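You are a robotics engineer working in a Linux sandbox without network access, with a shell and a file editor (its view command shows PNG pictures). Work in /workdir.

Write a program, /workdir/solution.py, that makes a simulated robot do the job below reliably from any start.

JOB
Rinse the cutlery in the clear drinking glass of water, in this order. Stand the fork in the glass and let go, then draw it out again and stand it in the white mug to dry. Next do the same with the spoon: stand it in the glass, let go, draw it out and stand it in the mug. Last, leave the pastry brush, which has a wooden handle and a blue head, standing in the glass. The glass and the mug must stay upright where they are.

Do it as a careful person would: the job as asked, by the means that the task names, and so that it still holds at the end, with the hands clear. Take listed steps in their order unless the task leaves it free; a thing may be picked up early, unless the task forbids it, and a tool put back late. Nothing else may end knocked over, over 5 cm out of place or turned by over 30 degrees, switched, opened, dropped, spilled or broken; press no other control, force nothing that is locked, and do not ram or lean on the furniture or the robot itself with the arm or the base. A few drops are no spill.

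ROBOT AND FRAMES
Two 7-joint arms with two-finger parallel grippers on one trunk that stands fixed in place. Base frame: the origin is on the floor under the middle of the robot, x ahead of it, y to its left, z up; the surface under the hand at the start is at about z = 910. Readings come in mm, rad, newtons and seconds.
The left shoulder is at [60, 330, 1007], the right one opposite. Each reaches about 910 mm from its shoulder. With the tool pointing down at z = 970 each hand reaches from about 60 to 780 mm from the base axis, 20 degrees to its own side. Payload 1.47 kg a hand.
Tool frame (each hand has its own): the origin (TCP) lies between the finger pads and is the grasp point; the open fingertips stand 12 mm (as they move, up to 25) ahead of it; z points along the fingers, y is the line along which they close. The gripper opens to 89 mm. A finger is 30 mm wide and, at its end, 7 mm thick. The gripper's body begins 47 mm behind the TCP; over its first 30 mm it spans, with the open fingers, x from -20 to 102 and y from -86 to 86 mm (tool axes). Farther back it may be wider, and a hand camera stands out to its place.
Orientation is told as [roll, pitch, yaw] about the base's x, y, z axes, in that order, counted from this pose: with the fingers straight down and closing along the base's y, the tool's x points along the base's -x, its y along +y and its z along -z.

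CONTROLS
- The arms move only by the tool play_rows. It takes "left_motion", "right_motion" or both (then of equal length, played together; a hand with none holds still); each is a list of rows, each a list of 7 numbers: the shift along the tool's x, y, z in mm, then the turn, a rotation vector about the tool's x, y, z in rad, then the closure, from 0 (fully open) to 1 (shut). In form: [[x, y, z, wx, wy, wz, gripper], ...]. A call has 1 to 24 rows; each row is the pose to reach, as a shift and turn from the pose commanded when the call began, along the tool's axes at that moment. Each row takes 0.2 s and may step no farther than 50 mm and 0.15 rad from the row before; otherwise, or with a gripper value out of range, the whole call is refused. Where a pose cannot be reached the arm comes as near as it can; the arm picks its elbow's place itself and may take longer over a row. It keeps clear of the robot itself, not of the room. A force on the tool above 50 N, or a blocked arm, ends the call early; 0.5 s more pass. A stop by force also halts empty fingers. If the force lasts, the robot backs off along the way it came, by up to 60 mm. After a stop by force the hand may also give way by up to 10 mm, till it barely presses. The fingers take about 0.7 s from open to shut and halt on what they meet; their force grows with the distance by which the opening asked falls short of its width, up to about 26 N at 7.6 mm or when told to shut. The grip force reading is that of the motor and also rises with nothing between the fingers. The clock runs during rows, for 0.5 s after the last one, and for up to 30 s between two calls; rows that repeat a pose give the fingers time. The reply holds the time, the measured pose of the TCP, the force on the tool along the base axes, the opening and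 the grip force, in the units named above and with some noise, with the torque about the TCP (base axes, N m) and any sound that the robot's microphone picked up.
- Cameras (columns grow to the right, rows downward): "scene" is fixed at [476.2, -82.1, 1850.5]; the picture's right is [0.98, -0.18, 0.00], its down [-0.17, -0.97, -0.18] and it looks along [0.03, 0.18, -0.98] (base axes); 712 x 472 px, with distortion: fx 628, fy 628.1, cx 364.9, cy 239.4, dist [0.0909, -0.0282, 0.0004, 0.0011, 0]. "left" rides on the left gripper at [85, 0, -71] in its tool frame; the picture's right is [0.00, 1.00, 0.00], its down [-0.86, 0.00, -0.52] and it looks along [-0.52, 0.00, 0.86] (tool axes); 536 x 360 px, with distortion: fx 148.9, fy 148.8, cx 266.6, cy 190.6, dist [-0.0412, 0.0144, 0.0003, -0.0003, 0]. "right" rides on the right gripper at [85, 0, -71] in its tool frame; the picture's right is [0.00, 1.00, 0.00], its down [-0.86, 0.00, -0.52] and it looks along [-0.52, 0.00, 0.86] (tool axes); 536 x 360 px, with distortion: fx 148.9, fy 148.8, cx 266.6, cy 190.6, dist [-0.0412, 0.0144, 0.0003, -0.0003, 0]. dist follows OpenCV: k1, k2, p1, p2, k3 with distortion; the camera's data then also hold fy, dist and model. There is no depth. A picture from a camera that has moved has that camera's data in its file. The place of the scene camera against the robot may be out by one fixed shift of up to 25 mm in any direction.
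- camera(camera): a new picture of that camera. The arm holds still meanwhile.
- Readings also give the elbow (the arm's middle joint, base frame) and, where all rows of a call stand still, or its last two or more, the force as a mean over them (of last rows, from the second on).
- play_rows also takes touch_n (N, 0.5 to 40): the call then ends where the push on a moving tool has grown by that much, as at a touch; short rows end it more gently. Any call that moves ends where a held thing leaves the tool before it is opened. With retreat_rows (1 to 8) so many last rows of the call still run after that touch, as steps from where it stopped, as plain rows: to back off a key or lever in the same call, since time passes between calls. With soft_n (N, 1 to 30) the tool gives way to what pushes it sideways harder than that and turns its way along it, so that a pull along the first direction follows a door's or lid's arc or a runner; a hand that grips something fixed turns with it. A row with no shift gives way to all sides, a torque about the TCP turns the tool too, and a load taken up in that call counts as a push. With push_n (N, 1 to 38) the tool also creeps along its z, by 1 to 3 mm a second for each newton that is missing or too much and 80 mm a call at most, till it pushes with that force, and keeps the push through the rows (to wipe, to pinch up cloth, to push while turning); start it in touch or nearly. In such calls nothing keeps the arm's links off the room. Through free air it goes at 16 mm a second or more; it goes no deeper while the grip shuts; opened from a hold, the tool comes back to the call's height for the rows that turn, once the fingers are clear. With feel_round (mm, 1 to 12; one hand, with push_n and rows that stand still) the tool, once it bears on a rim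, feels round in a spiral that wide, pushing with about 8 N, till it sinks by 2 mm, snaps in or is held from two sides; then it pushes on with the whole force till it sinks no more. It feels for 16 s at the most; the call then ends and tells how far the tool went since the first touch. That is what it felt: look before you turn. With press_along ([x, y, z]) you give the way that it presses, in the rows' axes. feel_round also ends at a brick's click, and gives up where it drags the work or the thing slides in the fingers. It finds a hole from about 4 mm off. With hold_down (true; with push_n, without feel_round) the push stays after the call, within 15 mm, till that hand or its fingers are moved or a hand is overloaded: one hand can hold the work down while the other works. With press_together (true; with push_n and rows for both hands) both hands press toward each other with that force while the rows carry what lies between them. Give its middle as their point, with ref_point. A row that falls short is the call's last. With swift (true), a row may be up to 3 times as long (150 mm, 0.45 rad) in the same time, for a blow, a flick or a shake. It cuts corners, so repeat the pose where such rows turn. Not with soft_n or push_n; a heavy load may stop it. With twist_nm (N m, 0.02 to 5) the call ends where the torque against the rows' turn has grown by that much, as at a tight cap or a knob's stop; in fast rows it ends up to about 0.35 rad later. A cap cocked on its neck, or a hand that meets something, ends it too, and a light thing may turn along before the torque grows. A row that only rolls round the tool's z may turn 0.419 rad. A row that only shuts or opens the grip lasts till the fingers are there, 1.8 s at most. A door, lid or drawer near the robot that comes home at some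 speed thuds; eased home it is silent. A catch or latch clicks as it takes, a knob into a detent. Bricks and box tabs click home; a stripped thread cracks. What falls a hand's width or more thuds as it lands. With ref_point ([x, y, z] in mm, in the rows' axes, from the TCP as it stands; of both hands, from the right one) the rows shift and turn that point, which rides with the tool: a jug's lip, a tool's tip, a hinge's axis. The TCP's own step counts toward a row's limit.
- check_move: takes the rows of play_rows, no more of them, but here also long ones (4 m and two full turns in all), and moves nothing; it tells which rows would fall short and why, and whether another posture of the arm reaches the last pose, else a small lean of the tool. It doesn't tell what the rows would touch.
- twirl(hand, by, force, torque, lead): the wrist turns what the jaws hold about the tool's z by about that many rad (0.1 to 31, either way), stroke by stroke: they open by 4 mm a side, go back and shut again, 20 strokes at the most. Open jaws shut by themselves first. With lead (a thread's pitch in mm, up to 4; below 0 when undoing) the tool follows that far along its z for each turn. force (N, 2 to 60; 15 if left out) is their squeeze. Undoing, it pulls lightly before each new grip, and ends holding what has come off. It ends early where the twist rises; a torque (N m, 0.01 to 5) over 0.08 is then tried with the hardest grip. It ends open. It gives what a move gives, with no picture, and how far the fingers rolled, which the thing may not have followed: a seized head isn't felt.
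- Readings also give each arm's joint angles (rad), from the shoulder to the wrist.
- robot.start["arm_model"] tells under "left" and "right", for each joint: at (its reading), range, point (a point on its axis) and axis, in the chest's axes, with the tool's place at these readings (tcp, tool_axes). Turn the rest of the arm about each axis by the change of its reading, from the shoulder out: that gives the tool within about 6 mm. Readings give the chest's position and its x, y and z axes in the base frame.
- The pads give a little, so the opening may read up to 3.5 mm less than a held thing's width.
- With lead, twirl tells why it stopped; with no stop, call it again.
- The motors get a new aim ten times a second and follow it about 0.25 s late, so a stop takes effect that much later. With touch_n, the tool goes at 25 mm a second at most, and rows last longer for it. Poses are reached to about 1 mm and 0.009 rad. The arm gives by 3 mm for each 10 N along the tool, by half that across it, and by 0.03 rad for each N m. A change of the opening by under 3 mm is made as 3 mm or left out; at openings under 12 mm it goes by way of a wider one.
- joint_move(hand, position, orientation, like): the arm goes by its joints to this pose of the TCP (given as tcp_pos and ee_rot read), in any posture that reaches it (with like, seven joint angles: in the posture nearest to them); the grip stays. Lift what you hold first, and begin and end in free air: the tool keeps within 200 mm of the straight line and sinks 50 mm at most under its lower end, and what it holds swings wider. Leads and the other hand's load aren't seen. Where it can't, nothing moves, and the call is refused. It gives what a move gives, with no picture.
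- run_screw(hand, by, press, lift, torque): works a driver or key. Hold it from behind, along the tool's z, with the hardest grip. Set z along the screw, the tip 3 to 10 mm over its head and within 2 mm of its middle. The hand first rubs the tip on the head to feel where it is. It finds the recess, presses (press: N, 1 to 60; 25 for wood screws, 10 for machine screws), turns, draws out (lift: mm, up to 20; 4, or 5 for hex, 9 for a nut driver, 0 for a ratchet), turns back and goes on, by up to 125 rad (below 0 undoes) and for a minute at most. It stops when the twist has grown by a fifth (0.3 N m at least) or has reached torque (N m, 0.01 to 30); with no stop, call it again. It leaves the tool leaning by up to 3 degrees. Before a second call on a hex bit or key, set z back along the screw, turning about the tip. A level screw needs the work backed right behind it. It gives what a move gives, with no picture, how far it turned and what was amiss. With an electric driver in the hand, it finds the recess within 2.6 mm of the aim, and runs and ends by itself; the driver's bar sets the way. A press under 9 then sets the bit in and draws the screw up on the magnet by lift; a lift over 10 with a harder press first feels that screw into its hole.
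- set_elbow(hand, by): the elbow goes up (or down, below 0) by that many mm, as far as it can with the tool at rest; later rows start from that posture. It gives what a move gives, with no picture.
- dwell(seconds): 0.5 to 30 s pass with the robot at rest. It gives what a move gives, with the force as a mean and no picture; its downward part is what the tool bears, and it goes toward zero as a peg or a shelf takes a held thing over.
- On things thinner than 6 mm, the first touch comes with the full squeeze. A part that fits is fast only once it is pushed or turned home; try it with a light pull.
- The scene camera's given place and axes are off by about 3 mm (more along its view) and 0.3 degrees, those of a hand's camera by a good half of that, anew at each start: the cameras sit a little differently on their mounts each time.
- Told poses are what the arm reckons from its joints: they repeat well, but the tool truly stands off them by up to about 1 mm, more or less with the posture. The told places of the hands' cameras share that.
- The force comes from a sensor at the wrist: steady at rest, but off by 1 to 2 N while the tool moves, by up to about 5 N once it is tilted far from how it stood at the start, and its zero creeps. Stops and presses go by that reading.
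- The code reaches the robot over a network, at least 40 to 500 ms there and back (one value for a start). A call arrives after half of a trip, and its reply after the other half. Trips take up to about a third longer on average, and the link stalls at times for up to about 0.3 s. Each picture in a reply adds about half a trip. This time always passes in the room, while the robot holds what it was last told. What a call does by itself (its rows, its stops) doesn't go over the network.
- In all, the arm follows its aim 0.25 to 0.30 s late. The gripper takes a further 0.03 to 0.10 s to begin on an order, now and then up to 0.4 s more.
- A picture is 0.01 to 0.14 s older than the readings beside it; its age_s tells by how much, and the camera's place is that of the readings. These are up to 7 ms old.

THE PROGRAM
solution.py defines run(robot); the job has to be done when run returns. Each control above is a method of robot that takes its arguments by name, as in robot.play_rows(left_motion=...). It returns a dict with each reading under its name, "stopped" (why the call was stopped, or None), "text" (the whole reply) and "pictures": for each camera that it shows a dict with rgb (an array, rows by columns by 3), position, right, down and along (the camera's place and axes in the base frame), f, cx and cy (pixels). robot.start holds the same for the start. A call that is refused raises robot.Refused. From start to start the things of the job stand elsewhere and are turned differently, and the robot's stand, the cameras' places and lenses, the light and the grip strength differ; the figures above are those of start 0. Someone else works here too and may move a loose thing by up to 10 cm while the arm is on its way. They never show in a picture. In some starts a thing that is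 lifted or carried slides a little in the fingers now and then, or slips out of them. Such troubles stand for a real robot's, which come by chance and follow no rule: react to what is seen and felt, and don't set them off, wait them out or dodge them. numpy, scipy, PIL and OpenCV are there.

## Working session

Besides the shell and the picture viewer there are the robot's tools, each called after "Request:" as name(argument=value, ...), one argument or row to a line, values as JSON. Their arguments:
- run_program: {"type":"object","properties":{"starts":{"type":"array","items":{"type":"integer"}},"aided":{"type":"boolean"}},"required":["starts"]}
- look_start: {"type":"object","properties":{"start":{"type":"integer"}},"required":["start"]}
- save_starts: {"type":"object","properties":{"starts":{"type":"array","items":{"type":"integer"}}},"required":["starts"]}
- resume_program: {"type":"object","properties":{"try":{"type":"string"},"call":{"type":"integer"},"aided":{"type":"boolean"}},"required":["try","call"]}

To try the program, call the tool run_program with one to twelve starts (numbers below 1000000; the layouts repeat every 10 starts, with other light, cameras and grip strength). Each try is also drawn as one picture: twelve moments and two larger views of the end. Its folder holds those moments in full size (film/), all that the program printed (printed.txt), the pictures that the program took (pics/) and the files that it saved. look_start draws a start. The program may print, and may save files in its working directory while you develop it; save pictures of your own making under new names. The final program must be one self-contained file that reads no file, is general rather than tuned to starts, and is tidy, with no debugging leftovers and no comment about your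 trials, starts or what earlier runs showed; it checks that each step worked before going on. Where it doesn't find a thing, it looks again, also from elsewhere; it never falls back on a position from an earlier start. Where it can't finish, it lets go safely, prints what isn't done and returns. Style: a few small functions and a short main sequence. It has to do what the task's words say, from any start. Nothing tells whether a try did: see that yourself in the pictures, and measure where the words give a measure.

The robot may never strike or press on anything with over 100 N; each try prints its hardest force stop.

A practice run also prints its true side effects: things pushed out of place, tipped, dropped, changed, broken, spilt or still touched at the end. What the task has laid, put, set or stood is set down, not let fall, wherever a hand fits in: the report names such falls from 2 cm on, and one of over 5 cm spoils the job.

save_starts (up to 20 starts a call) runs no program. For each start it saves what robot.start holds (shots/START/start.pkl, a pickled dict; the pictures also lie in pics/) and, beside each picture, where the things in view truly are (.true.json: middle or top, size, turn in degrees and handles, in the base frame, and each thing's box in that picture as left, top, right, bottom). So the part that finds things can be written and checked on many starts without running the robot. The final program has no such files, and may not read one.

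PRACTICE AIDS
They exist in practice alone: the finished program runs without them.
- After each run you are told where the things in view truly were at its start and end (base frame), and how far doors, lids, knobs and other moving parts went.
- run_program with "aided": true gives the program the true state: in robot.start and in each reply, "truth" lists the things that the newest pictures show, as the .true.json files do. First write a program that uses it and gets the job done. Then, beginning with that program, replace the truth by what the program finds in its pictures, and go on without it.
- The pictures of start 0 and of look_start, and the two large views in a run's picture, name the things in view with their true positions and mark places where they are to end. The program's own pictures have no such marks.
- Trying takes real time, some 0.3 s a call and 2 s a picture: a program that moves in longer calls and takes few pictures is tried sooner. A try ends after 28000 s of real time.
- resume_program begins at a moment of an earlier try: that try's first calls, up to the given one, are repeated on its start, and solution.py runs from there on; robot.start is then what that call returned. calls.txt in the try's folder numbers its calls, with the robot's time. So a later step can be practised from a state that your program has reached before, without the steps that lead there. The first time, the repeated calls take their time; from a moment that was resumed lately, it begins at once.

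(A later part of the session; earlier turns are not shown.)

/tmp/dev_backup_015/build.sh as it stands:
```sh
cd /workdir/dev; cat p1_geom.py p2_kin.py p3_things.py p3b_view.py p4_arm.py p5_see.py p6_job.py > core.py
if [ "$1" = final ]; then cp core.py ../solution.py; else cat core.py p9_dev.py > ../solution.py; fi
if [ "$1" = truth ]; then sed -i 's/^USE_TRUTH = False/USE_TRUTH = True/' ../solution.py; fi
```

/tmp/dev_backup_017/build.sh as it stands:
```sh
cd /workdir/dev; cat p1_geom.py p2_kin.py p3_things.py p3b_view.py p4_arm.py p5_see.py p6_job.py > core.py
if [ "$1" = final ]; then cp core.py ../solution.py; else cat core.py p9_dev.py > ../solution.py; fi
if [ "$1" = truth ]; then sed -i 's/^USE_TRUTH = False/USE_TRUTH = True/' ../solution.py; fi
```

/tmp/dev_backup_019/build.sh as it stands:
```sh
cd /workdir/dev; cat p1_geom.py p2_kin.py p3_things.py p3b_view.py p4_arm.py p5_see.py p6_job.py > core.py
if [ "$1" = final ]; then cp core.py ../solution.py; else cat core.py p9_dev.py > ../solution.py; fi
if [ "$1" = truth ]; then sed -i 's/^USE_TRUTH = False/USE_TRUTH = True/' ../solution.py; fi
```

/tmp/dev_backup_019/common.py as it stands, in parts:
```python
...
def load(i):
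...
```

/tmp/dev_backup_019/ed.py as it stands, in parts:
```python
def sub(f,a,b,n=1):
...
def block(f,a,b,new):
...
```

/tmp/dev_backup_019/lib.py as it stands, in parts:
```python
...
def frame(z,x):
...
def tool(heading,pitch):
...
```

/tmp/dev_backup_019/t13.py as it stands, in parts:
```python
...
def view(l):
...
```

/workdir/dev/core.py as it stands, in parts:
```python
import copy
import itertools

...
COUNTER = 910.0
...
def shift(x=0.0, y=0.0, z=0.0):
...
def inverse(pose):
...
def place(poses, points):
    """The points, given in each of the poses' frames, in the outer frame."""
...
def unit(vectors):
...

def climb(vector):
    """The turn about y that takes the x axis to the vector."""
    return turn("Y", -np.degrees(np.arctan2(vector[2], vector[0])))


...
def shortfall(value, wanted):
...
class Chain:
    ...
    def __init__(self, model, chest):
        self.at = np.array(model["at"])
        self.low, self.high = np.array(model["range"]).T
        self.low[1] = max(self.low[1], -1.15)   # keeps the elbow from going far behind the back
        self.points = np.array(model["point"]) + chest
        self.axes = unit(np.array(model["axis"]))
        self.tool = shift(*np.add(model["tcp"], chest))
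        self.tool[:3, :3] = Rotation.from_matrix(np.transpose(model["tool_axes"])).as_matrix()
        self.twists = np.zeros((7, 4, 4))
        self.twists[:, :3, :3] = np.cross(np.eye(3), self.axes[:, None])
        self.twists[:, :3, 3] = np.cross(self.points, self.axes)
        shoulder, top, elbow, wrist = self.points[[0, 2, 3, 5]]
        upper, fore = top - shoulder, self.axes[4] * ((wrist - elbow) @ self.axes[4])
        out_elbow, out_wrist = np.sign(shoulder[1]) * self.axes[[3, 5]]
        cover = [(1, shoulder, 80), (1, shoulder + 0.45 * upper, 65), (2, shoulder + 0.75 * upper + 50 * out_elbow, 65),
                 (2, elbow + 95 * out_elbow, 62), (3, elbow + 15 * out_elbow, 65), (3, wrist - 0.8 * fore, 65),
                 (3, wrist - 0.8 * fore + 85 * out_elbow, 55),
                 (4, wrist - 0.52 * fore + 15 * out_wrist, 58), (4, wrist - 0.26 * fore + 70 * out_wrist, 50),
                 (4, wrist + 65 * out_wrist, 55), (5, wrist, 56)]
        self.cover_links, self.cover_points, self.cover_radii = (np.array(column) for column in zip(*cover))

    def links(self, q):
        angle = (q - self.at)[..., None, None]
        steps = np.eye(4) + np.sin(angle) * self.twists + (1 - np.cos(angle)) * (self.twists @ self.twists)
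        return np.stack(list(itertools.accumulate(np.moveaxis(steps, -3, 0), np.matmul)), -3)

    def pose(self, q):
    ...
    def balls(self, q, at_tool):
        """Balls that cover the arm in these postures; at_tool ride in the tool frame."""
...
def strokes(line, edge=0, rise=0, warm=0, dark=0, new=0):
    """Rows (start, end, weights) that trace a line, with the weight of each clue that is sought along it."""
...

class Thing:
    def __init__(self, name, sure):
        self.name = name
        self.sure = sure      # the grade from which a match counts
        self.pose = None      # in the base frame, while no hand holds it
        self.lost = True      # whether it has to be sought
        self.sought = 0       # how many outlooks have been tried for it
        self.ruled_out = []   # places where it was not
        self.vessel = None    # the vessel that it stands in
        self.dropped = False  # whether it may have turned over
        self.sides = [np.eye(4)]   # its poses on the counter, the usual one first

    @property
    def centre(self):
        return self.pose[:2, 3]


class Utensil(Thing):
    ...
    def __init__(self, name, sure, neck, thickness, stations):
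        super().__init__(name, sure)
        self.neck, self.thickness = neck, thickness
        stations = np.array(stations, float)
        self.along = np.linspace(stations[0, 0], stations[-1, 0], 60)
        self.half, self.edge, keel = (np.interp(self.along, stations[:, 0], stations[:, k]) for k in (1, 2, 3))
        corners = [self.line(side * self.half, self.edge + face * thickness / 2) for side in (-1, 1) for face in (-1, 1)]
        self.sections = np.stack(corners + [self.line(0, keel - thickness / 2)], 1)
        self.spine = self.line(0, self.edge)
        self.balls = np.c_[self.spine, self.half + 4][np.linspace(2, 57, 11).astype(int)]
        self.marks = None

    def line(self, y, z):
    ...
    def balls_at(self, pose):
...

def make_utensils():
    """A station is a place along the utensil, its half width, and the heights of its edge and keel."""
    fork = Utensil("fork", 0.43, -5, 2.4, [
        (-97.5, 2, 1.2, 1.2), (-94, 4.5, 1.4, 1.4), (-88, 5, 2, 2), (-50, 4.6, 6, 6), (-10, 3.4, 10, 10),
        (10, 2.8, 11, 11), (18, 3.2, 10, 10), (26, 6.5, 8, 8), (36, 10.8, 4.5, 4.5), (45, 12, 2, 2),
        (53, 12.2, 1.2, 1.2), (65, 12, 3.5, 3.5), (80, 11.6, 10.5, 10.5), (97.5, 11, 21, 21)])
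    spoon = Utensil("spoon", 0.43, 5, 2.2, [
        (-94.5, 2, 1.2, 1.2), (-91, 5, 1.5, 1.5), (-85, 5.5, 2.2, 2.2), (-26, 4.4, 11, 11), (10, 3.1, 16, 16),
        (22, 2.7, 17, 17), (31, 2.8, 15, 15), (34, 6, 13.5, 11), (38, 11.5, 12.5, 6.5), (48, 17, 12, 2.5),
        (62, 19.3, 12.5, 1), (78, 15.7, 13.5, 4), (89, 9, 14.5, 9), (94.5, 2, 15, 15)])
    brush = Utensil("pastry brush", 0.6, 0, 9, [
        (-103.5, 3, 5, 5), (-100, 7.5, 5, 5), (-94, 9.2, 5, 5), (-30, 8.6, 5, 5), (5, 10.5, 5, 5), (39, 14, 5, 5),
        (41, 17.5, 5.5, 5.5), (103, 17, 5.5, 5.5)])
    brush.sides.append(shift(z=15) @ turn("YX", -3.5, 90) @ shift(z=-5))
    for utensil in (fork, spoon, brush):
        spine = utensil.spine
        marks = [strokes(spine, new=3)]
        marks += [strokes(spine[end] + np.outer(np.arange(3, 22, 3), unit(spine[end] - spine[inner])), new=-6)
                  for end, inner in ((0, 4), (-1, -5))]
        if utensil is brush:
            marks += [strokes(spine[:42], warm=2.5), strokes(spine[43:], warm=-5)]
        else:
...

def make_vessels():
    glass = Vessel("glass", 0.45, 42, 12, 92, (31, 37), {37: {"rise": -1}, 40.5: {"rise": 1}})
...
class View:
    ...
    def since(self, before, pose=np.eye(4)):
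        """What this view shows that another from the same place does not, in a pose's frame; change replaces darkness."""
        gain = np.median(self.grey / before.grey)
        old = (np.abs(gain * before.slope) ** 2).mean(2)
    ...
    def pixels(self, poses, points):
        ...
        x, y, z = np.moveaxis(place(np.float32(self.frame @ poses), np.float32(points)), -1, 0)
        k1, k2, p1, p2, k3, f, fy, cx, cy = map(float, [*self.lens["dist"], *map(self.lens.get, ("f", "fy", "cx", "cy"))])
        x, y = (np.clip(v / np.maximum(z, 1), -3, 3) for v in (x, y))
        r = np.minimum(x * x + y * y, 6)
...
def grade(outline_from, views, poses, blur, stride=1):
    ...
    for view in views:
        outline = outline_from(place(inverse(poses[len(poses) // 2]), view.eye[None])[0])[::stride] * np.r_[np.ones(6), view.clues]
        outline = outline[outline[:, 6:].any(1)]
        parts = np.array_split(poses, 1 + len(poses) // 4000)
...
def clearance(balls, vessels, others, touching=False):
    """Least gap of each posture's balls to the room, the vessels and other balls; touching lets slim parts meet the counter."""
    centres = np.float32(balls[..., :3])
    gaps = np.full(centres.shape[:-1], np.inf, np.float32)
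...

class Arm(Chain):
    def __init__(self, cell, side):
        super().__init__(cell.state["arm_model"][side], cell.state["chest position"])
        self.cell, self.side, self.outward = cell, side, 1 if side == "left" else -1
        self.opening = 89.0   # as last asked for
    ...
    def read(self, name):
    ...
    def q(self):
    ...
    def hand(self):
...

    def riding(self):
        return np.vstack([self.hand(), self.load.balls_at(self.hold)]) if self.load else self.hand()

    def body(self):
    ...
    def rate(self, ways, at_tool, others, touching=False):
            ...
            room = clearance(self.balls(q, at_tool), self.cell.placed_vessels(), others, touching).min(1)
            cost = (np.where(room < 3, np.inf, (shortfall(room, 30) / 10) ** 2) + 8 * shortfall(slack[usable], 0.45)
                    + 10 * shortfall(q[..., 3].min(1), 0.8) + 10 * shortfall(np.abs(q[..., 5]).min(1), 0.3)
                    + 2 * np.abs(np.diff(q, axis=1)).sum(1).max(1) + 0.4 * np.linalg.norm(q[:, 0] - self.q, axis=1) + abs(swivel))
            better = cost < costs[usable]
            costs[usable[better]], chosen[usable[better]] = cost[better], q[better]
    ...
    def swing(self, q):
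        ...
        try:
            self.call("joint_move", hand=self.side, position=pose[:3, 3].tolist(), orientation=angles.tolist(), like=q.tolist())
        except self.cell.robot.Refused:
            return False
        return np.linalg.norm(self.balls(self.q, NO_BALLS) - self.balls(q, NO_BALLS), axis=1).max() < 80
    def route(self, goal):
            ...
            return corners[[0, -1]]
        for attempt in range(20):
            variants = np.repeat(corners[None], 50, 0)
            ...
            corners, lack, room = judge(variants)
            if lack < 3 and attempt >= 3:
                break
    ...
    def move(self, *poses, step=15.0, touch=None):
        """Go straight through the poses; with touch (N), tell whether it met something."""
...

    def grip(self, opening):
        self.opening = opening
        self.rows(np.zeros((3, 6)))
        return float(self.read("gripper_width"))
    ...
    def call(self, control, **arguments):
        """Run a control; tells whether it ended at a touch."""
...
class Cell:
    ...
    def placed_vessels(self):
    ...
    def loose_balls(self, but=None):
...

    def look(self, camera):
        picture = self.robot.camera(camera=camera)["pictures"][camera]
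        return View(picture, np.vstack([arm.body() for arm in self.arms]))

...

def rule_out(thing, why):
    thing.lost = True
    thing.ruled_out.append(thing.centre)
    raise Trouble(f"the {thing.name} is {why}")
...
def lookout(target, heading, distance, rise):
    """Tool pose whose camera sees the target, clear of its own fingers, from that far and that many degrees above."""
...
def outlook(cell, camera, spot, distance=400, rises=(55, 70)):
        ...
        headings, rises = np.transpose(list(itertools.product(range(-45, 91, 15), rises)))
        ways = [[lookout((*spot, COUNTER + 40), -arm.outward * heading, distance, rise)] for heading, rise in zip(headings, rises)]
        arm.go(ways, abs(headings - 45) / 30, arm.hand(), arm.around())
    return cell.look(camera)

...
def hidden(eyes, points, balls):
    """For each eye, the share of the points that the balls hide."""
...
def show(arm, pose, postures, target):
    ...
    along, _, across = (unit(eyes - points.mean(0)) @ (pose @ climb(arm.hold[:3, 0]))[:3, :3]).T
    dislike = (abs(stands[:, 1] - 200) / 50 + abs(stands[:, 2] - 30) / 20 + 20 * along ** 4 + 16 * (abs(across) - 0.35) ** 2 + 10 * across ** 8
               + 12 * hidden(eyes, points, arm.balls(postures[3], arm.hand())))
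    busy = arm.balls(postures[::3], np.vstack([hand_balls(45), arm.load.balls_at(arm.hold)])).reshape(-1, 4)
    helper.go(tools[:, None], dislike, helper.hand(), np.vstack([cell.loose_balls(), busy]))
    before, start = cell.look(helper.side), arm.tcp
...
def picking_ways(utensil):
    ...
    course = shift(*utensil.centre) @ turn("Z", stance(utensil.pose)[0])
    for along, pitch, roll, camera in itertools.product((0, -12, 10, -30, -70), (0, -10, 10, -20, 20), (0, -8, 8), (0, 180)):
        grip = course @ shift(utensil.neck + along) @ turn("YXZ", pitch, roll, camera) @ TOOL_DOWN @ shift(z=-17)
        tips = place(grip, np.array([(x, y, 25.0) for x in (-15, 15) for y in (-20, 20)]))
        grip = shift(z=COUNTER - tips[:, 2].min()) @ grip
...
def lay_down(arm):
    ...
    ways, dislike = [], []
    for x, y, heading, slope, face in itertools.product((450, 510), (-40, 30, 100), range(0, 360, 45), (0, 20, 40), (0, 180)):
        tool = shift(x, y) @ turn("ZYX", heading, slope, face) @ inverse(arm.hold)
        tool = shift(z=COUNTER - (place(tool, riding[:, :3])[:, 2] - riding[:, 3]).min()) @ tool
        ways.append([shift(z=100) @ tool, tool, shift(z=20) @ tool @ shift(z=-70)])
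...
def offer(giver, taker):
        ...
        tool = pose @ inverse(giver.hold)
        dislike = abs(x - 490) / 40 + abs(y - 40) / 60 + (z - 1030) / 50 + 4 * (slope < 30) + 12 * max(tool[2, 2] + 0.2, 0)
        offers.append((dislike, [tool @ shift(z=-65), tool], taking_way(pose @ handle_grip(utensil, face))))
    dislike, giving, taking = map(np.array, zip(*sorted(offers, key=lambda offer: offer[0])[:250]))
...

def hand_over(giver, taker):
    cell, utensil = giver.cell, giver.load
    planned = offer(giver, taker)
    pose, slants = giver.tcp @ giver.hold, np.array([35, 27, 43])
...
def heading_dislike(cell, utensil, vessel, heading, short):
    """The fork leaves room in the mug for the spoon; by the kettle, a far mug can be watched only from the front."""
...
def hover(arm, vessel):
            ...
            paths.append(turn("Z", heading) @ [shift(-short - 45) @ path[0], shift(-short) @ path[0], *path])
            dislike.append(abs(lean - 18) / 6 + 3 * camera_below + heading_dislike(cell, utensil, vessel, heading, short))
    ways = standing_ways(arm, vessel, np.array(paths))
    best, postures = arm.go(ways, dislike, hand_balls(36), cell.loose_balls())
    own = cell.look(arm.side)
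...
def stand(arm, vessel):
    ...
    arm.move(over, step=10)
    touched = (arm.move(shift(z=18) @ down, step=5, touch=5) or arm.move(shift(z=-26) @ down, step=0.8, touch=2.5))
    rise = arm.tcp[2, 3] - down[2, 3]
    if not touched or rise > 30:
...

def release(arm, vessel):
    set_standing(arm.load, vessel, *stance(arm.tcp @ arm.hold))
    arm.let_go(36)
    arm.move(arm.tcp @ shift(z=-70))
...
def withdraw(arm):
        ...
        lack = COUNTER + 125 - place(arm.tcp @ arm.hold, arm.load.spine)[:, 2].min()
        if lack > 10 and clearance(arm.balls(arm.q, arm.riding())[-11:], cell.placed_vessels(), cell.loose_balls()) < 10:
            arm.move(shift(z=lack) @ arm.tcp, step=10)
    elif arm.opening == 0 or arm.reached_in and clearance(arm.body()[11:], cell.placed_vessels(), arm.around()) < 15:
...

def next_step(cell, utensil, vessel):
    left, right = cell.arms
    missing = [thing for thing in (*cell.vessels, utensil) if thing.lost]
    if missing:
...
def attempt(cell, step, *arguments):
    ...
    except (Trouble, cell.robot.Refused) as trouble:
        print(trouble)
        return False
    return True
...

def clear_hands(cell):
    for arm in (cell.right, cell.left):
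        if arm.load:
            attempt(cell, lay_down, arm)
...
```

```bash
cd /workdir/dev; cat > /tmp/tidy.py <<'EOF'
import sys; sys.path.insert(0,'/workdir/dev')
from ed import *
f='p1_geom.py'
sub(f,'import copy\n','''"""Rinse the fork and the spoon in the glass, stand them in the mug, and leave the pastry brush in the glass.

Things are found by matching their outlines in the pictures. The right hand picks a utensil up by its neck and
offers the handle to the left hand, which stands it head down in a vessel while the right hand's camera watches.
Each step is checked by sight or by feel, and the next one is chosen from what has really happened.
Lengths are in mm, forces in N, joint angles in rad and other angles in degrees.
"""
import copy
''')
sub(f,'''def climb(vector):''','''def climb(vector):''')

f='p2_kin.py'
sub(f,'''        cover = [(1, shoulder, 80), (1, shoulder + 0.45 * upper, 65), (2, shoulder + 0.75 * upper + 50 * out_elbow, 65),
                 (2, elbow + 95 * out_elbow, 62), (3, elbow + 15 * out_elbow, 65), (3, wrist - 0.8 * fore, 65),
                 (3, wrist - 0.8 * fore + 85 * out_elbow, 55),
''','''        cover = [(1, shoulder, 80), (1, shoulder + 0.45 * upper, 65),   # link, centre, radius
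                 (2, shoulder + 0.75 * upper + 50 * out_elbow, 65), (2, elbow + 95 * out_elbow, 62),
                 (3, elbow + 15 * out_elbow, 65), (3, wrist - 0.8 * fore, 65),
                 (3, wrist - 0.8 * fore + 85 * out_elbow, 55),
''')
sub(f,'''    def links(self, q):
''','''    def links(self, q):
        """How each link has moved from where the model has it."""
''')

f='p3_things.py'
sub(f,'''        corners = [self.line(side * self.half, self.edge + face * thickness / 2) for side in (-1, 1) for face in (-1, 1)]
''','''        corners = [self.line(side * self.half, self.edge + face * thickness / 2)
                   for side in (-1, 1) for face in (-1, 1)]
''')
block(f,'''    for utensil in (fork, spoon, brush):
        spine = utensil.spine''','def make_vessels','''    for utensil in (fork, spoon, brush):
        colours = wood_marks(utensil) if utensil is brush else steel_marks(utensil)
        utensil.marks = np.vstack(end_marks(utensil) + colours)
    return fork, spoon, brush


''')
sub(f,'''def make_utensils():''','''def end_marks(utensil):
    """A utensil that comes into a picture changes it along its length, and not beyond its ends."""
    spine = utensil.spine
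    beyond = [spine[end] + np.outer(np.arange(3, 22, 3), unit(spine[end] - spine[inner]))
              for end, inner in ((0, 4), (-1, -5))]
    return [strokes(spine, new=3)] + [strokes(line, new=-6) for line in beyond]


def wood_marks(utensil):
    """The handle is warm in colour and the head is blue."""
    return [strokes(utensil.spine[:42], warm=2.5), strokes(utensil.spine[43:], warm=-5)]


def steel_marks(utensil):
    """The handle is darker than the counter beside it, and no line runs on beyond the ends."""
    beside = [utensil.line(side * (utensil.half + 8), utensil.edge)[:34] for side in (-1, 1)]
    beyond = [utensil.spine[end] + np.outer(np.arange(8, 42, 3), (way, 0, 0)) for end, way in ((0, -1), (-1, 1))]
    return ([strokes(utensil.spine[:38], dark=0.5)] + [strokes(line, dark=-0.7) for line in beside]
            + [strokes(line, edge=-2, dark=-1.5) for line in beyond])


def make_utensils():''')
sub(f,'''class Thing:
    def __init__''','''class Thing:
    """What is known of a thing of the job."""

    def __init__''')

f='p3b_view.py'
sub(f,'''        """What this view shows that another from the same place does not, in a pose's frame; change replaces darkness."""
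''','''        """What is new since a view from the same place, in a pose's frame; change takes the place of darkness."""
''')
sub(f,'''        k1, k2, p1, p2, k3, f, fy, cx, cy = map(float, [*self.lens["dist"], *map(self.lens.get, ("f", "fy", "cx", "cy"))])
''','''        k1, k2, p1, p2, k3 = map(float, self.lens["dist"])
        f, fy, cx, cy = (float(self.lens[name]) for name in ("f", "fy", "cx", "cy"))
''')
sub(f,'''        outline = outline_from(place(inverse(poses[len(poses) // 2]), view.eye[None])[0])[::stride] * np.r_[np.ones(6), view.clues]
''','''        eye = place(inverse(poses[len(poses) // 2]), view.eye[None])[0]
        outline = outline_from(eye)[::stride] * np.r_[np.ones(6), view.clues]
''')

f='p4_arm.py'
sub(f,'''    """Least gap of each posture's balls to the room, the vessels and other balls; touching lets slim parts meet the counter."""
''','''    """Least gap of each posture to the room, vessels and other balls; touching lets slim parts meet the counter."""
''')
sub(f,'''            cost = (np.where(room < 3, np.inf, (shortfall(room, 30) / 10) ** 2) + 8 * shortfall(slack[usable], 0.45)
                    + 10 * shortfall(q[..., 3].min(1), 0.8) + 10 * shortfall(np.abs(q[..., 5]).min(1), 0.3)
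                    + 2 * np.abs(np.diff(q, axis=1)).sum(1).max(1) + 0.4 * np.linalg.norm(q[:, 0] - self.q, axis=1) + abs(swivel))
''','''            tight = np.where(room < 3, np.inf, (shortfall(room, 30) / 10) ** 2) + 8 * shortfall(slack[usable], 0.45)
            straight = 10 * shortfall(q[..., 3].min(1), 0.8) + 10 * shortfall(np.abs(q[..., 5]).min(1), 0.3)
            motion = 2 * np.abs(np.diff(q, axis=1)).sum(1).max(1) + 0.4 * np.linalg.norm(q[:, 0] - self.q, axis=1)
            cost = tight + straight + motion + abs(swivel)
''')
sub(f,'''            self.call("joint_move", hand=self.side, position=pose[:3, 3].tolist(), orientation=angles.tolist(), like=q.tolist())
''','''            self.call("joint_move", hand=self.side, position=pose[:3, 3].tolist(), orientation=angles.tolist(),
                      like=q.tolist())
''')
sub(f,'for attempt in range(20):','for rounds in range(20):')
sub(f,'if lack < 3 and attempt >= 3:','if lack < 3 and rounds >= 3:')
sub(f,'''class Arm(Chain):
''','''class Arm(Chain):
    """One arm with its hand and what that holds."""

''')
sub(f,'''    def riding(self):
''','''    def riding(self):
        """Balls that cover the hand and its load, in the tool frame."""
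''')
sub(f,'''    def grip(self, opening):
''','''    def grip(self, opening):
        """Ask for an opening; tells the one that the fingers reach."""
''')

f='p5_see.py'
sub(f,'''        ways = [[lookout((*spot, COUNTER + 40), -arm.outward * heading, distance, rise)] for heading, rise in zip(headings, rises)]
''','''        ways = [[lookout((*spot, COUNTER + 40), -arm.outward * heading, distance, rise)]
                for heading, rise in zip(headings, rises)]
''')
sub(f,'''    dislike = (abs(stands[:, 1] - 200) / 50 + abs(stands[:, 2] - 30) / 20 + 20 * along ** 4 + 16 * (abs(across) - 0.35) ** 2 + 10 * across ** 8
               + 12 * hidden(eyes, points, arm.balls(postures[3], arm.hand())))
''','''    dislike = (abs(stands[:, 1] - 200) / 50 + abs(stands[:, 2] - 30) / 20
               + 20 * along ** 4 + 16 * (abs(across) - 0.35) ** 2 + 10 * across ** 8
               + 12 * hidden(eyes, points, arm.balls(postures[3], arm.hand())))
''')
sub(f,'''    def look(self, camera):
''','''    def look(self, camera):
        """A new view, with the arms masked out."""
''')
sub(f,'''def rule_out(thing, why):
''','''def rule_out(thing, why):
    """End the step; the thing is to be sought anew."""
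''')

f='p6_job.py'
sub(f,'''    for along, pitch, roll, camera in itertools.product((0, -12, 10, -30, -70), (0, -10, 10, -20, 20), (0, -8, 8), (0, 180)):
''','''    for along, pitch, roll, camera in itertools.product(
            (0, -12, 10, -30, -70), (0, -10, 10, -20, 20), (0, -8, 8), (0, 180)):
''')
sub(f,'''    for x, y, heading, slope, face in itertools.product((450, 510), (-40, 30, 100), range(0, 360, 45), (0, 20, 40), (0, 180)):
''','''    for x, y, heading, slope, face in itertools.product(
            (450, 510), (-40, 30, 100), range(0, 360, 45), (0, 20, 40), (0, 180)):
''')
sub(f,'''        dislike = abs(x - 490) / 40 + abs(y - 40) / 60 + (z - 1030) / 50 + 4 * (slope < 30) + 12 * max(tool[2, 2] + 0.2, 0)
''','''        dislike = (abs(x - 490) / 40 + abs(y - 40) / 60 + (z - 1030) / 50
                   + 4 * (slope < 30) + 12 * max(tool[2, 2] + 0.2, 0))
''')
sub(f,'''            dislike.append(abs(lean - 18) / 6 + 3 * camera_below + heading_dislike(cell, utensil, vessel, heading, short))
''','''            dislike.append(abs(lean - 18) / 6 + 3 * camera_below
                           + heading_dislike(cell, utensil, vessel, heading, short))
''')
sub(f,'''        if lack > 10 and clearance(arm.balls(arm.q, arm.riding())[-11:], cell.placed_vessels(), cell.loose_balls()) < 10:
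''','''        carried = arm.load.balls_at(arm.tcp @ arm.hold)
        if lack > 10 and clearance(carried, cell.placed_vessels(), cell.loose_balls()) < 10:
''')
sub(f,'''def hand_over(giver, taker):
''','''def hand_over(giver, taker):
    """Pass the utensil on; the giver lets go only when the taker has it."""
''')
sub(f,'''def release(arm, vessel):
''','''def release(arm, vessel):
    """Let go of a standing utensil and back away from it."""
''')
sub(f,'''def next_step(cell, utensil, vessel):
''','''def next_step(cell, utensil, vessel):
    """Do the one step that brings the utensil nearer to the vessel from where it is now."""
''')
sub(f,'''def clear_hands(cell):
''','''def clear_hands(cell):
    """Set down what is still held and take the hands out of the way."""
''')
sub(f,'''        print(trouble)
''','''        print(f"setback: {trouble}")
''')
sub(f,'''    touched = (arm.move(shift(z=18) @ down, step=5, touch=5) or arm.move(shift(z=-26) @ down, step=0.8, touch=2.5))
''','''    touched = arm.move(shift(z=18) @ down, step=5, touch=5) or arm.move(shift(z=-26) @ down, step=0.8, touch=2.5)
''')
EOF
cp core.py /tmp/core_before.py; python /tmp/tidy.py; sh build.sh; awk 'length>120{print FILENAME":"FNR": "length}' core.py; wc -l core.py
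cat > /tmp/cmp.py <<'EOF'
import numpy as np
A={};B={}
exec(open('/tmp/core_before.py').read(),A); exec(open('/workdir/dev/core.py').read(),B)
for a,b in zip(A['make_utensils'](),B['make_utensils']()): print(a.name,np.array_equal(a.marks,b.marks))
EOF
python /tmp/cmp.py; OMP_NUM_THREADS=1 python fake.py 0 3 7
```

```text
1248 core.py
fork True
spoon True
pastry brush True
== start 0 calls 291 cpu 15.5 no route 1
    fr h-99.51 0.4 0.5 195 | fl h-49.41 0.1 0.5 184 | fl h-49.32 0.1 0.4 182 | sr h-79.51 0.4 0.5 197 | sl h-49.41 0.1 0.5 186 | sl h20.62 0.4 0.7 295 | pr h-99.51 0.3 0.7 185 | pl h-39.42 0.1 0.4 164
== start 3 calls 308 cpu 16.0 no route 0
    fr h-99.51 0.3 0.6 195 | fl h-39.21 0.4 0.1 190 | fl h-9.48 0.2 0.3 156 | sr h-79.56 0.3 0.6 188 | sl h-39.20 0.5 0.5 227 | sl h-79.42 0.2 0.4 206 | pr h-99.56 0.5 0.6 189 | pl h-39.20 0.4 0.1 141
== start 7 calls 309 cpu 13.9 no route 0
    fr h-99.51 0.3 0.6 195 | fl h10.74 0.7 0.4 223 | fl h-9.43 0.4 0.4 189 | sr h-79.51 0.4 0.5 197 | sl h-19.26 0.4 0.4 187 | sl h-59.34 0.3 0.4 204 | pr h-99.51 0.3 0.7 185 | pl h10.73 0.5 0.6 222
```

```bash
cd /workdir/dev; sh build.sh final; cmp core.py ../solution.py && echo same; grep -n "open(\|pickle\|truth\|aided" ../solution.py; rm -rf /tmp/dev_backup_020; cp -r /workdir/dev /tmp/dev_backup_020
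```

```text
same
```

Request:
run_program(
  starts=[100,101,102,103,104,105,106,107,108,109],
)

```text
start 100: the program ran to its end; ended at 617 s after 305 calls; force stops 0; side effects: none; picture: runs/020_start100/film.png
truly, at the start (base frame, mm): fork middle [658.0, 54.0, 921.0], turned -171.0 degrees; tumbler top [635.0, 186.0, 922.0], turned -119.0 degrees; mug top [820.0, 17.0, 917.0], turned -78.0 degrees; spoon middle [478.0, 136.0, 919.0], turned -63.0 degrees; pastry brush middle [480.0, -100.0, 916.0], turned -45.0 degrees; tumbler middle [635.0, 186.0, 956.0], turned -119.0 degrees; dish cloth middle [525.0, -318.0, 914.0], its own corners [[405.0, -213.0, 916.0], [420.0, -438.0, 913.0], [646.0, -419.0, 913.0], [630.0, -204.0, 913.0]], 99% lying open
truly, at the end (base frame, mm): fork middle [793.0, 26.0, 1000.0], turned -33.0 degrees; mug top [820.0, 17.0, 917.0], turned -78.0 degrees; spoon middle [795.0, 7.0, 993.0], turned 21.0 degrees; pastry brush middle [613.0, 213.0, 1010.0], turned -50.0 degrees; dish cloth middle [525.0, -318.0, 914.0], its own corners [[405.0, -213.0, 916.0], [420.0, -438.0, 913.0], [646.0, -419.0, 913.0], [630.0, -204.0, 913.0]], 99% lying open; tumbler middle [636.0, 186.0, 956.0], turned -119.0 degrees; kettle switch middle [683.0, -304.0, 948.0], turned to 0.0 degrees (shut 0.0, open 14.0)
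truly, parts that move: kettle switch turns from 0 (shut) to 14 (open) degrees: 0 at the start, 0 to 0 on the way, 0 at the end; top sink unit drawer slides from 0 (shut) to 475 (open) mm: 0 at the start, 0 to 0 on the way, 0 at the end; kettle lid turns from 0 (shut) to 82 (open) degrees: -0 at the start, -0 to -0 on the way, -0 at the end; second sink unit drawer slides from 0 (shut) to 475 (open) mm: 0 at the start, 0 to 0 on the way, 0 at the end; tap spout turns from 0 (shut) to 60 (open) degrees: 0 at the start, 0 to 0 on the way, 0 at the end; tap lever turns from 0 (shut) to 40 (open) degrees: 0 at the start, 0 to 0 on the way, 0 at the end

start 101: the program ran to its end; ended at 703 s after 433 calls; force stops 0; side effects: none; picture: runs/020_start101/film.png
truly, at the start (base frame, mm): fork middle [483.0, 56.0, 921.0], turned -94.0 degrees; tumbler top [558.0, 123.0, 922.0], turned -97.0 degrees; mug top [579.0, -134.0, 917.0], turned 18.0 degrees; spoon middle [390.0, 50.0, 919.0], turned -78.0 degrees; pastry brush middle [430.0, -150.0, 916.0], turned -45.0 degrees; tumbler middle [558.0, 123.0, 956.0], turned -97.0 degrees; mug middle [596.0, -129.0, 957.0], turned 18.0 degrees; dish cloth middle [475.0, -368.0, 914.0], its own corners [[355.0, -263.0, 916.0], [370.0, -488.0, 913.0], [596.0, -469.0, 913.0], [580.0, -255.0, 913.0]], 99% lying open; kettle switch middle [633.0, -354.0, 948.0], turned to 0.0 degrees (shut 0.0, open 14.0); kettle lid middle [743.0, -358.0, 1125.0], turned to -0.0 degrees (shut 0.0, open 82.0)
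truly, at the end (base frame, mm): fork middle [555.0, -119.0, 999.0], turned -22.0 degrees; tumbler top [558.0, 123.0, 922.0], turned -97.0 degrees; mug top [579.0, -134.0, 917.0], turned 18.0 degrees; spoon middle [576.0, -110.0, 995.0], turned -79.0 degrees; pastry brush middle [541.0, 155.0, 1010.0], turned -61.0 degrees; dish cloth middle [475.0, -368.0, 914.0], its own corners [[355.0, -263.0, 916.0], [370.0, -488.0, 913.0], [596.0, -469.0, 913.0], [580.0, -255.0, 913.0]], 99% lying open; kettle switch middle [633.0, -354.0, 948.0], turned to 0.0 degrees (shut 0.0, open 14.0); tumbler middle [558.0, 123.0, 956.0], turned -97.0 degrees; mug middle [596.0, -129.0, 957.0], turned 18.0 degrees; kettle lid middle [743.0, -358.0, 1125.0], turned to -0.0 degrees (shut 0.0, open 82.0)
truly, parts that move: kettle switch turns from 0 (shut) to 14 (open) degrees: 0 at the start, 0 to 0 on the way, 0 at the end; kettle lid turns from 0 (shut) to 82 (open) degrees: -0 at the start, -0 to -0 on the way, -0 at the end; top sink unit drawer slides from 0 (shut) to 475 (open) mm: 0 at the start, 0 to 0 on the way, 0 at the end; tap spout turns from 0 (shut) to 60 (open) degrees: 0 at the start, 0 to 0 on the way, 0 at the end; tap lever turns from 0 (shut) to 40 (open) degrees: 0 at the start, 0 to 0 on the way, 0 at the end; second sink unit drawer slides from 0 (shut) to 475 (open) mm: 0 at the start, 0 to 0 on the way, 0 at the end; left wall cupboard door turns from 0 (shut) to 108 (open) degrees: 0 at the start, 0 to 0 on the way, 0 at the end; right wall cupboard door turns from 0 (shut) to 108 (open) degrees: 0 at the start, 0 to 0 on the way, 0 at the end
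setback: the spoon has slid in the right hand
setback: the spoon has slid in the right hand
setback: the left arm has no clear way
setback: the spoon slipped out
setback: the spoon is not where it was

start 102: the program ran to its end; ended at 508 s after 300 calls; force stops 0; side effects: none; picture: runs/020_start102/film.png
truly, at the start (base frame, mm): fork middle [514.0, 184.0, 921.0], turned 55.0 degrees; tumbler top [672.0, 132.0, 922.0], turned -114.0 degrees; mug top [619.0, -39.0, 917.0], turned 116.0 degrees; spoon middle [400.0, 140.0, 919.0], turned -90.0 degrees; pastry brush middle [413.0, -59.0, 916.0], turned 11.0 degrees; dish cloth middle [475.0, -268.0, 914.0], its own corners [[355.0, -163.0, 916.0], [370.0, -388.0, 913.0], [596.0, -369.0, 913.0], [580.0, -155.0, 913.0]], 99% lying open; mug middle [611.0, -23.0, 957.0], turned 116.0 degrees; kettle switch middle [633.0, -254.0, 948.0], turned to 0.0 degrees (shut 0.0, open 14.0); tumbler middle [672.0, 132.0, 956.0], turned -114.0 degrees; kettle lid middle [743.0, -258.0, 1125.0], turned to -0.0 degrees (shut 0.0, open 82.0); kettle middle [728.0, -282.0, 1024.0], turned -120.0 degrees
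truly, at the end (base frame, mm): fork middle [450.0, -16.0, 925.0], turned 64.0 degrees; tumbler top [672.0, 132.0, 922.0], turned -114.0 degrees; mug top [619.0, -39.0, 917.0], turned 116.0 degrees; spoon middle [403.0, 135.0, 919.0], turned -100.0 degrees; pastry brush middle [413.0, -59.0, 916.0], turned 11.0 degrees; dish cloth middle [475.0, -268.0, 914.0], its own corners [[355.0, -163.0, 916.0], [370.0, -388.0, 913.0], [596.0, -369.0, 913.0], [580.0, -155.0, 913.0]], 99% lying open; kettle switch middle [633.0, -254.0, 948.0], turned to 0.0 degrees (shut 0.0, open 14.0)
truly, parts that move: kettle switch turns from 0 (shut) to 14 (open) degrees: 0 at the start, 0 to 0 on the way, 0 at the end; kettle lid turns from 0 (shut) to 82 (open) degrees: -0 at the start, -0 to -0 on the way, -0 at the end; top sink unit drawer slides from 0 (shut) to 475 (open) mm: 0 at the start, 0 to 0 on the way, 0 at the end; second sink unit drawer slides from 0 (shut) to 475 (open) mm: 0 at the start, 0 to 0 on the way, 0 at the end; tap spout turns from 0 (shut) to 60 (open) degrees: 0 at the start, 0 to 0 on the way, 0 at the end; tap lever turns from 0 (shut) to 40 (open) degrees: 0 at the start, 0 to 0 on the way, 0 at the end
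setback: the fork slipped out
setback: the right arm has no clear way
setback: the fork is not where it was
setback: the fork slipped out
setback: the right arm has no clear way
setback: the left arm has no clear way
setback: the fork is out of reach
setback: the right arm has no clear way
setback: the fork is not where it was
setback: the fork is not where it was
setback: the right arm has no clear way
setback: the right arm has no clear way
setback: the fork is not where it was
setback: the fork is not where it was
setback: the fork is not to be seen
setback: the fork is not to be seen
not done: fork into glass
not done: fork into mug
not done: spoon into glass
not done: spoon into mug
not done: pastry brush into glass

start 103: the program ran to its end; ended at 557 s after 331 calls; force stops 0; side effects: none; picture: runs/020_start103/film.png
truly, at the start (base frame, mm): fork middle [527.0, 226.0, 922.0], turned -140.0 degrees; tumbler top [862.0, 98.0, 922.0], turned 116.0 degrees; mug top [590.0, -24.0, 917.0], turned -55.0 degrees; spoon middle [390.0, 245.0, 919.0], turned -78.0 degrees; pastry brush middle [400.0, -72.0, 916.0], turned 30.0 degrees; mug middle [600.0, -39.0, 957.0], turned -55.0 degrees; dish cloth middle [475.0, -268.0, 914.0], its own corners [[355.0, -163.0, 916.0], [370.0, -388.0, 913.0], [596.0, -369.0, 913.0], [580.0, -155.0, 913.0]], 99% lying open; kettle lid middle [743.0, -258.0, 1125.0], turned to -0.0 degrees (shut 0.0, open 82.0); kettle switch middle [633.0, -254.0, 948.0], turned to 0.0 degrees (shut 0.0, open 14.0)
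truly, at the end (base frame, mm): fork middle [567.0, -12.0, 1000.0], turned -19.0 degrees; mug top [591.0, -27.0, 917.0], turned -56.0 degrees; spoon middle [588.0, 0.0, 993.0], turned -80.0 degrees; pastry brush middle [831.0, 116.0, 1010.0], turned -31.0 degrees; dish cloth middle [475.0, -268.0, 914.0], its own corners [[355.0, -163.0, 916.0], [370.0, -388.0, 913.0], [596.0, -369.0, 913.0], [580.0, -155.0, 913.0]], 99% lying open; kettle switch middle [633.0, -254.0, 948.0], turned to 0.0 degrees (shut 0.0, open 14.0); kettle lid middle [743.0, -258.0, 1125.0], turned to -0.0 degrees (shut 0.0, open 82.0)
truly, parts that move: kettle lid turns from 0 (shut) to 82 (open) degrees: -0 at the start, -0 to -0 on the way, -0 at the end; kettle switch turns from 0 (shut) to 14 (open) degrees: 0 at the start, 0 to 0 on the way, 0 at the end; tap spout turns from 0 (shut) to 60 (open) degrees: 0 at the start, 0 to 0 on the way, 0 at the end; tap lever turns from 0 (shut) to 40 (open) degrees: 0 at the start, 0 to 0 on the way, 0 at the end; top sink unit drawer slides from 0 (shut) to 475 (open) mm: 0 at the start, 0 to 0 on the way, 0 at the end; wall cupboard light button slides from 0 (shut) to 2 (open) mm: -0 at the start, -0 to -0 on the way, -0 at the end

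start 104: the program ran to its end; ended at 490 s after 324 calls; force stops 0; side effects: none; picture: runs/020_start104/film.png
truly, at the start (base frame, mm): fork middle [447.0, 174.0, 921.0], turned 64.0 degrees; tumbler top [683.0, 142.0, 922.0], turned -24.0 degrees; mug top [578.0, -37.0, 917.0], turned 63.0 degrees; spoon middle [300.0, 155.0, 919.0], turned 89.0 degrees; pastry brush middle [365.0, -63.0, 916.0], turned -33.0 degrees; dish cloth middle [425.0, -268.0, 914.0], its own corners [[305.0, -163.0, 916.0], [320.0, -388.0, 913.0], [546.0, -369.0, 913.0], [530.0, -155.0, 913.0]], 99% lying open; mug middle [586.0, -21.0, 957.0], turned 63.0 degrees; kettle switch middle [583.0, -254.0, 948.0], turned to 0.0 degrees (shut 0.0, open 14.0); kettle lid middle [693.0, -258.0, 1125.0], turned to -0.0 degrees (shut 0.0, open 82.0); kettle middle [678.0, -282.0, 1024.0], turned -120.0 degrees; tumbler middle [683.0, 142.0, 956.0], turned -24.0 degrees; top sink unit drawer middle [524.0, -178.0, 787.0], slid to 0.0 (shut 0.0, open 475.0); kettle base middle [694.0, -255.0, 921.0], turned -120.0 degrees
truly, at the end (base frame, mm): fork middle [556.0, -19.0, 1000.0], turned -24.0 degrees; tumbler top [683.0, 142.0, 922.0], turned -24.0 degrees; mug top [578.0, -37.0, 917.0], turned 63.0 degrees; spoon middle [573.0, -14.0, 995.0], turned -79.0 degrees; pastry brush middle [656.0, 166.0, 1010.0], turned -40.0 degrees; dish cloth middle [425.0, -268.0, 914.0], its own corners [[305.0, -163.0, 916.0], [320.0, -388.0, 913.0], [546.0, -369.0, 913.0], [530.0, -155.0, 913.0]], 99% lying open; kettle switch middle [583.0, -254.0, 948.0], turned to 0.0 degrees (shut 0.0, open 14.0); kettle lid middle [693.0, -258.0, 1125.0], turned to -0.0 degrees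 (shut 0.0, open 82.0); kettle middle [678.0, -282.0, 1024.0], turned -120.0 degrees
truly, parts that move: kettle switch turns from 0 (shut) to 14 (open) degrees: 0 at the start, 0 to 0 on the way, 0 at the end; kettle lid turns from 0 (shut) to 82 (open) degrees: -0 at the start, -0 to -0 on the way, -0 at the end; top sink unit drawer slides from 0 (shut) to 475 (open) mm: 0 at the start, 0 to 0 on the way, 0 at the end; tap spout turns from 0 (shut) to 60 (open) degrees: 0 at the start, 0 to 0 on the way, 0 at the end; tap lever turns from 0 (shut) to 40 (open) degrees: 0 at the start, 0 to 0 on the way, 0 at the end
setback: the spoon does not show well in the right hand

start 105: the program ran to its end; ended at 561 s after 369 calls; force stops 0; side effects: none; picture: runs/020_start105/film.png
truly, at the start (base frame, mm): fork middle [611.0, 218.0, 921.0], turned 26.0 degrees; tumbler top [759.0, -8.0, 922.0], turned 146.0 degrees; mug top [627.0, 40.0, 917.0], turned 92.0 degrees; spoon middle [413.0, 216.0, 920.0], turned -133.0 degrees; pastry brush middle [436.0, 4.0, 916.0], turned -1.0 degrees; dish cloth middle [475.0, -268.0, 914.0], its own corners [[355.0, -163.0, 916.0], [370.0, -388.0, 913.0], [596.0, -369.0, 913.0], [580.0, -155.0, 913.0]], 99% lying open; mug middle [626.0, 58.0, 957.0], turned 92.0 degrees; kettle switch middle [633.0, -254.0, 948.0], turned to 0.0 degrees (shut 0.0, open 14.0); kettle lid middle [743.0, -258.0, 1125.0], turned to -0.0 degrees (shut 0.0, open 82.0); kettle middle [728.0, -282.0, 1024.0], turned -120.0 degrees
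truly, at the end (base frame, mm): fork middle [601.0, 50.0, 999.0], turned -11.0 degrees; tumbler top [759.0, -8.0, 922.0], turned 146.0 degrees; mug top [627.0, 40.0, 917.0], turned 92.0 degrees; spoon middle [620.0, 63.0, 994.0], turned -70.0 degrees; pastry brush middle [741.0, 23.0, 1010.0], turned -60.0 degrees; dish cloth middle [475.0, -268.0, 914.0], its own corners [[355.0, -163.0, 916.0], [370.0, -388.0, 913.0], [596.0, -369.0, 913.0], [580.0, -155.0, 913.0]], 99% lying open; kettle switch middle [633.0, -254.0, 948.0], turned to 0.0 degrees (shut 0.0, open 14.0); kettle lid middle [743.0, -258.0, 1125.0], turned to -0.0 degrees (shut 0.0, open 82.0)
truly, parts that move: kettle switch turns from 0 (shut) to 14 (open) degrees: 0 at the start, 0 to 0 on the way, 0 at the end; kettle lid turns from 0 (shut) to 82 (open) degrees: -0 at the start, -0 to -0 on the way, -0 at the end; top sink unit drawer slides from 0 (shut) to 475 (open) mm: 0 at the start, 0 to 0 on the way, 0 at the end; tap lever turns from 0 (shut) to 40 (open) degrees: 0 at the start, 0 to 0 on the way, 0 at the end; tap spout turns from 0 (shut) to 60 (open) degrees: 0 at the start, 0 to 0 on the way, 0 at the end
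setback: the right hand missed the fork
setback: the fork is not where it was

start 106: the program ran to its end; ended at 667 s after 338 calls; force stops 0; side effects: none; picture: runs/020_start106/film.png
truly, at the start (base frame, mm): fork middle [500.0, 111.0, 921.0], turned -68.0 degrees; tumbler top [818.0, 139.0, 922.0], turned 16.0 degrees; mug top [713.0, -82.0, 917.0], turned -104.0 degrees; spoon middle [360.0, 169.0, 919.0], turned 81.0 degrees; pastry brush middle [432.0, -57.0, 916.0], turned 175.0 degrees; dish cloth middle [475.0, -318.0, 914.0], its own corners [[355.0, -213.0, 916.0], [370.0, -438.0, 913.0], [596.0, -419.0, 913.0], [580.0, -204.0, 913.0]], 99% lying open; kettle switch middle [633.0, -304.0, 948.0], turned to 0.0 degrees (shut 0.0, open 14.0); mug middle [709.0, -99.0, 957.0], turned -104.0 degrees; kettle lid middle [743.0, -308.0, 1125.0], turned to -0.0 degrees (shut 0.0, open 82.0); top sink unit drawer middle [575.0, -228.0, 787.0], slid to 0.0 (shut 0.0, open 475.0); kettle middle [728.0, -332.0, 1024.0], turned -120.0 degrees
truly, at the end (base frame, mm): fork middle [689.0, -69.0, 999.0], turned -14.0 degrees; mug top [714.0, -82.0, 917.0], turned -106.0 degrees; spoon middle [713.0, -56.0, 993.0], turned -80.0 degrees; pastry brush middle [791.0, 158.0, 1010.0], turned -31.0 degrees; dish cloth middle [475.0, -318.0, 914.0], its own corners [[355.0, -213.0, 916.0], [370.0, -438.0, 913.0], [596.0, -419.0, 913.0], [580.0, -204.0, 913.0]], 99% lying open; kettle switch middle [633.0, -304.0, 948.0], turned to 0.0 degrees (shut 0.0, open 14.0); kettle lid middle [743.0, -308.0, 1125.0], turned to -0.0 degrees (shut 0.0, open 82.0)
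truly, parts that move: kettle switch turns from 0 (shut) to 14 (open) degrees: 0 at the start, 0 to 0 on the way, 0 at the end; kettle lid turns from 0 (shut) to 82 (open) degrees: -0 at the start, -0 to -0 on the way, -0 at the end; top sink unit drawer slides from 0 (shut) to 475 (open) mm: 0 at the start, 0 to 0 on the way, 0 at the end; tap spout turns from 0 (shut) to 60 (open) degrees: 0 at the start, 0 to 0 on the way, 0 at the end; tap lever turns from 0 (shut) to 40 (open) degrees: 0 at the start, 0 to 0 on the way, 0 at the end

start 107: the program ran to its end; ended at 538 s after 353 calls; force stops 0; side effects: none; picture: runs/020_start107/film.png
truly, at the start (base frame, mm): fork middle [489.0, 170.0, 921.0], turned -91.0 degrees; tumbler top [809.0, 189.0, 922.0], turned 136.0 degrees; mug top [771.0, -18.0, 917.0], turned 65.0 degrees; spoon middle [365.0, 106.0, 919.0], turned 74.0 degrees; pastry brush middle [523.0, -45.0, 916.0], turned 169.0 degrees; dish cloth middle [475.0, -268.0, 914.0], its own corners [[355.0, -163.0, 916.0], [370.0, -388.0, 913.0], [596.0, -369.0, 913.0], [580.0, -155.0, 913.0]], 99% lying open; kettle switch middle [633.0, -254.0, 948.0], turned to 0.0 degrees (shut 0.0, open 14.0); kettle lid middle [743.0, -258.0, 1125.0], turned to -0.0 degrees (shut 0.0, open 82.0); tumbler middle [809.0, 189.0, 956.0], turned 136.0 degrees
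truly, at the end (base frame, mm): fork middle [746.0, -10.0, 999.0], turned -10.0 degrees; mug top [772.0, -19.0, 917.0], turned 65.0 degrees; spoon middle [758.0, 3.0, 996.0], turned -60.0 degrees; pastry brush middle [773.0, 181.0, 1010.0], turned 10.0 degrees; dish cloth middle [475.0, -268.0, 914.0], its own corners [[355.0, -163.0, 916.0], [370.0, -388.0, 913.0], [596.0, -369.0, 913.0], [580.0, -155.0, 913.0]], 99% lying open; kettle switch middle [633.0, -254.0, 948.0], turned to 0.0 degrees (shut 0.0, open 14.0); kettle lid middle [743.0, -258.0, 1125.0], turned to -0.0 degrees (shut 0.0, open 82.0)
truly, parts that move: kettle switch turns from 0 (shut) to 14 (open) degrees: 0 at the start, 0 to 0 on the way, 0 at the end; kettle lid turns from 0 (shut) to 82 (open) degrees: -0 at the start, -0 to -0 on the way, -0 at the end; top sink unit drawer slides from 0 (shut) to 475 (open) mm: 0 at the start, 0 to 0 on the way, 0 at the end; tap lever turns from 0 (shut) to 40 (open) degrees: 0 at the start, 0 to 0 on the way, 0 at the end; tap spout turns from 0 (shut) to 60 (open) degrees: 0 at the start, 0 to 0 on the way, 0 at the end
setback: the right hand missed the pastry brush

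start 108: the program ran to its end; ended at 517 s after 337 calls; force stops 0; side effects: none; picture: runs/020_start108/film.png
truly, at the start (base frame, mm): fork middle [629.0, 144.0, 921.0], turned -177.0 degrees; tumbler top [821.0, 144.0, 922.0], turned 133.0 degrees; mug top [755.0, -57.0, 917.0], turned 174.0 degrees; spoon middle [467.0, 23.0, 919.0], turned -160.0 degrees; pastry brush middle [518.0, -99.0, 916.0], turned -157.0 degrees; dish cloth middle [525.0, -318.0, 914.0], its own corners [[405.0, -213.0, 916.0], [420.0, -438.0, 913.0], [646.0, -419.0, 913.0], [630.0, -205.0, 913.0]], 99% lying open; kettle switch middle [683.0, -304.0, 948.0], turned to 0.0 degrees (shut 0.0, open 14.0)
truly, at the end (base frame, mm): fork middle [733.0, -39.0, 1000.0], turned -54.0 degrees; mug top [755.0, -57.0, 917.0], turned 174.0 degrees; spoon middle [728.0, -54.0, 993.0], turned 0.0 degrees; pastry brush middle [791.0, 162.0, 1010.0], turned -30.0 degrees; dish cloth middle [525.0, -318.0, 914.0], its own corners [[405.0, -213.0, 916.0], [420.0, -438.0, 913.0], [646.0, -419.0, 913.0], [630.0, -205.0, 913.0]], 99% lying open; kettle switch middle [683.0, -304.0, 948.0], turned to 0.0 degrees (shut 0.0, open 14.0)
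truly, parts that move: kettle switch turns from 0 (shut) to 14 (open) degrees: 0 at the start, 0 to 0 on the way, 0 at the end; top sink unit drawer slides from 0 (shut) to 475 (open) mm: 0 at the start, 0 to 0 on the way, 0 at the end; tap spout turns from 0 (shut) to 60 (open) degrees: 0 at the start, 0 to 0 on the way, 0 at the end; kettle lid turns from 0 (shut) to 82 (open) degrees: -0 at the start, -0 to -0 on the way, -0 at the end; tap lever turns from 0 (shut) to 40 (open) degrees: 0 at the start, 0 to 0 on the way, 0 at the end; second sink unit drawer slides from 0 (shut) to 475 (open) mm: 0 at the start, 0 to 0 on the way, 0 at the end

start 109: the program ran to its end; ended at 648 s after 340 calls; force stops 0; side effects: none; picture: runs/020_start109/film.png
truly, at the start (base frame, mm): fork middle [491.0, 150.0, 921.0], turned 98.0 degrees; tumbler top [635.0, 173.0, 922.0], turned 131.0 degrees; mug top [800.0, -76.0, 917.0], turned 89.0 degrees; spoon middle [407.0, 167.0, 919.0], turned 99.0 degrees; pastry brush middle [515.0, -31.0, 916.0], turned 147.0 degrees; dish cloth middle [475.0, -268.0, 914.0], its own corners [[355.0, -163.0, 916.0], [370.0, -388.0, 913.0], [596.0, -369.0, 913.0], [580.0, -155.0, 913.0]], 99% lying open; tumbler middle [635.0, 173.0, 956.0], turned 131.0 degrees; kettle switch middle [633.0, -254.0, 948.0], turned to 0.0 degrees (shut 0.0, open 14.0); kettle lid middle [743.0, -258.0, 1125.0], turned to -0.0 degrees (shut 0.0, open 82.0); kettle middle [728.0, -282.0, 1024.0], turned -120.0 degrees
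truly, at the end (base frame, mm): fork middle [776.0, -65.0, 999.0], turned -16.0 degrees; tumbler top [635.0, 173.0, 922.0], turned 131.0 degrees; mug top [800.0, -77.0, 917.0], turned 90.0 degrees; spoon middle [792.0, -56.0, 995.0], turned -68.0 degrees; pastry brush middle [613.0, 201.0, 1010.0], turned -51.0 degrees; dish cloth middle [475.0, -268.0, 914.0], its own corners [[355.0, -163.0, 916.0], [370.0, -388.0, 913.0], [596.0, -369.0, 913.0], [580.0, -155.0, 913.0]], 99% lying open; kettle switch middle [633.0, -254.0, 948.0], turned to 0.0 degrees (shut 0.0, open 14.0); tumbler middle [635.0, 173.0, 956.0], turned 131.0 degrees; kettle lid middle [743.0, -258.0, 1125.0], turned to -0.0 degrees (shut 0.0, open 82.0)
truly, parts that move: kettle switch turns from 0 (shut) to 14 (open) degrees: 0 at the start, 0 to 0 on the way, 0 at the end; kettle lid turns from 0 (shut) to 82 (open) degrees: -0 at the start, -0 to -0 on the way, -0 at the end; top sink unit drawer slides from 0 (shut) to 475 (open) mm: 0 at the start, 0 to 0 on the way, 0 at the end; second sink unit drawer slides from 0 (shut) to 475 (open) mm: 0 at the start, 0 to 0 on the way, 0 at the end; tap spout turns from 0 (shut) to 60 (open) degrees: 0 at the start, 0 to 0 on the way, 0 at the end; tap lever turns from 0 (shut) to 40 (open) degrees: 0 at the start, 0 to 0 on the way, 0 at the end
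setback: the right hand missed the fork
```

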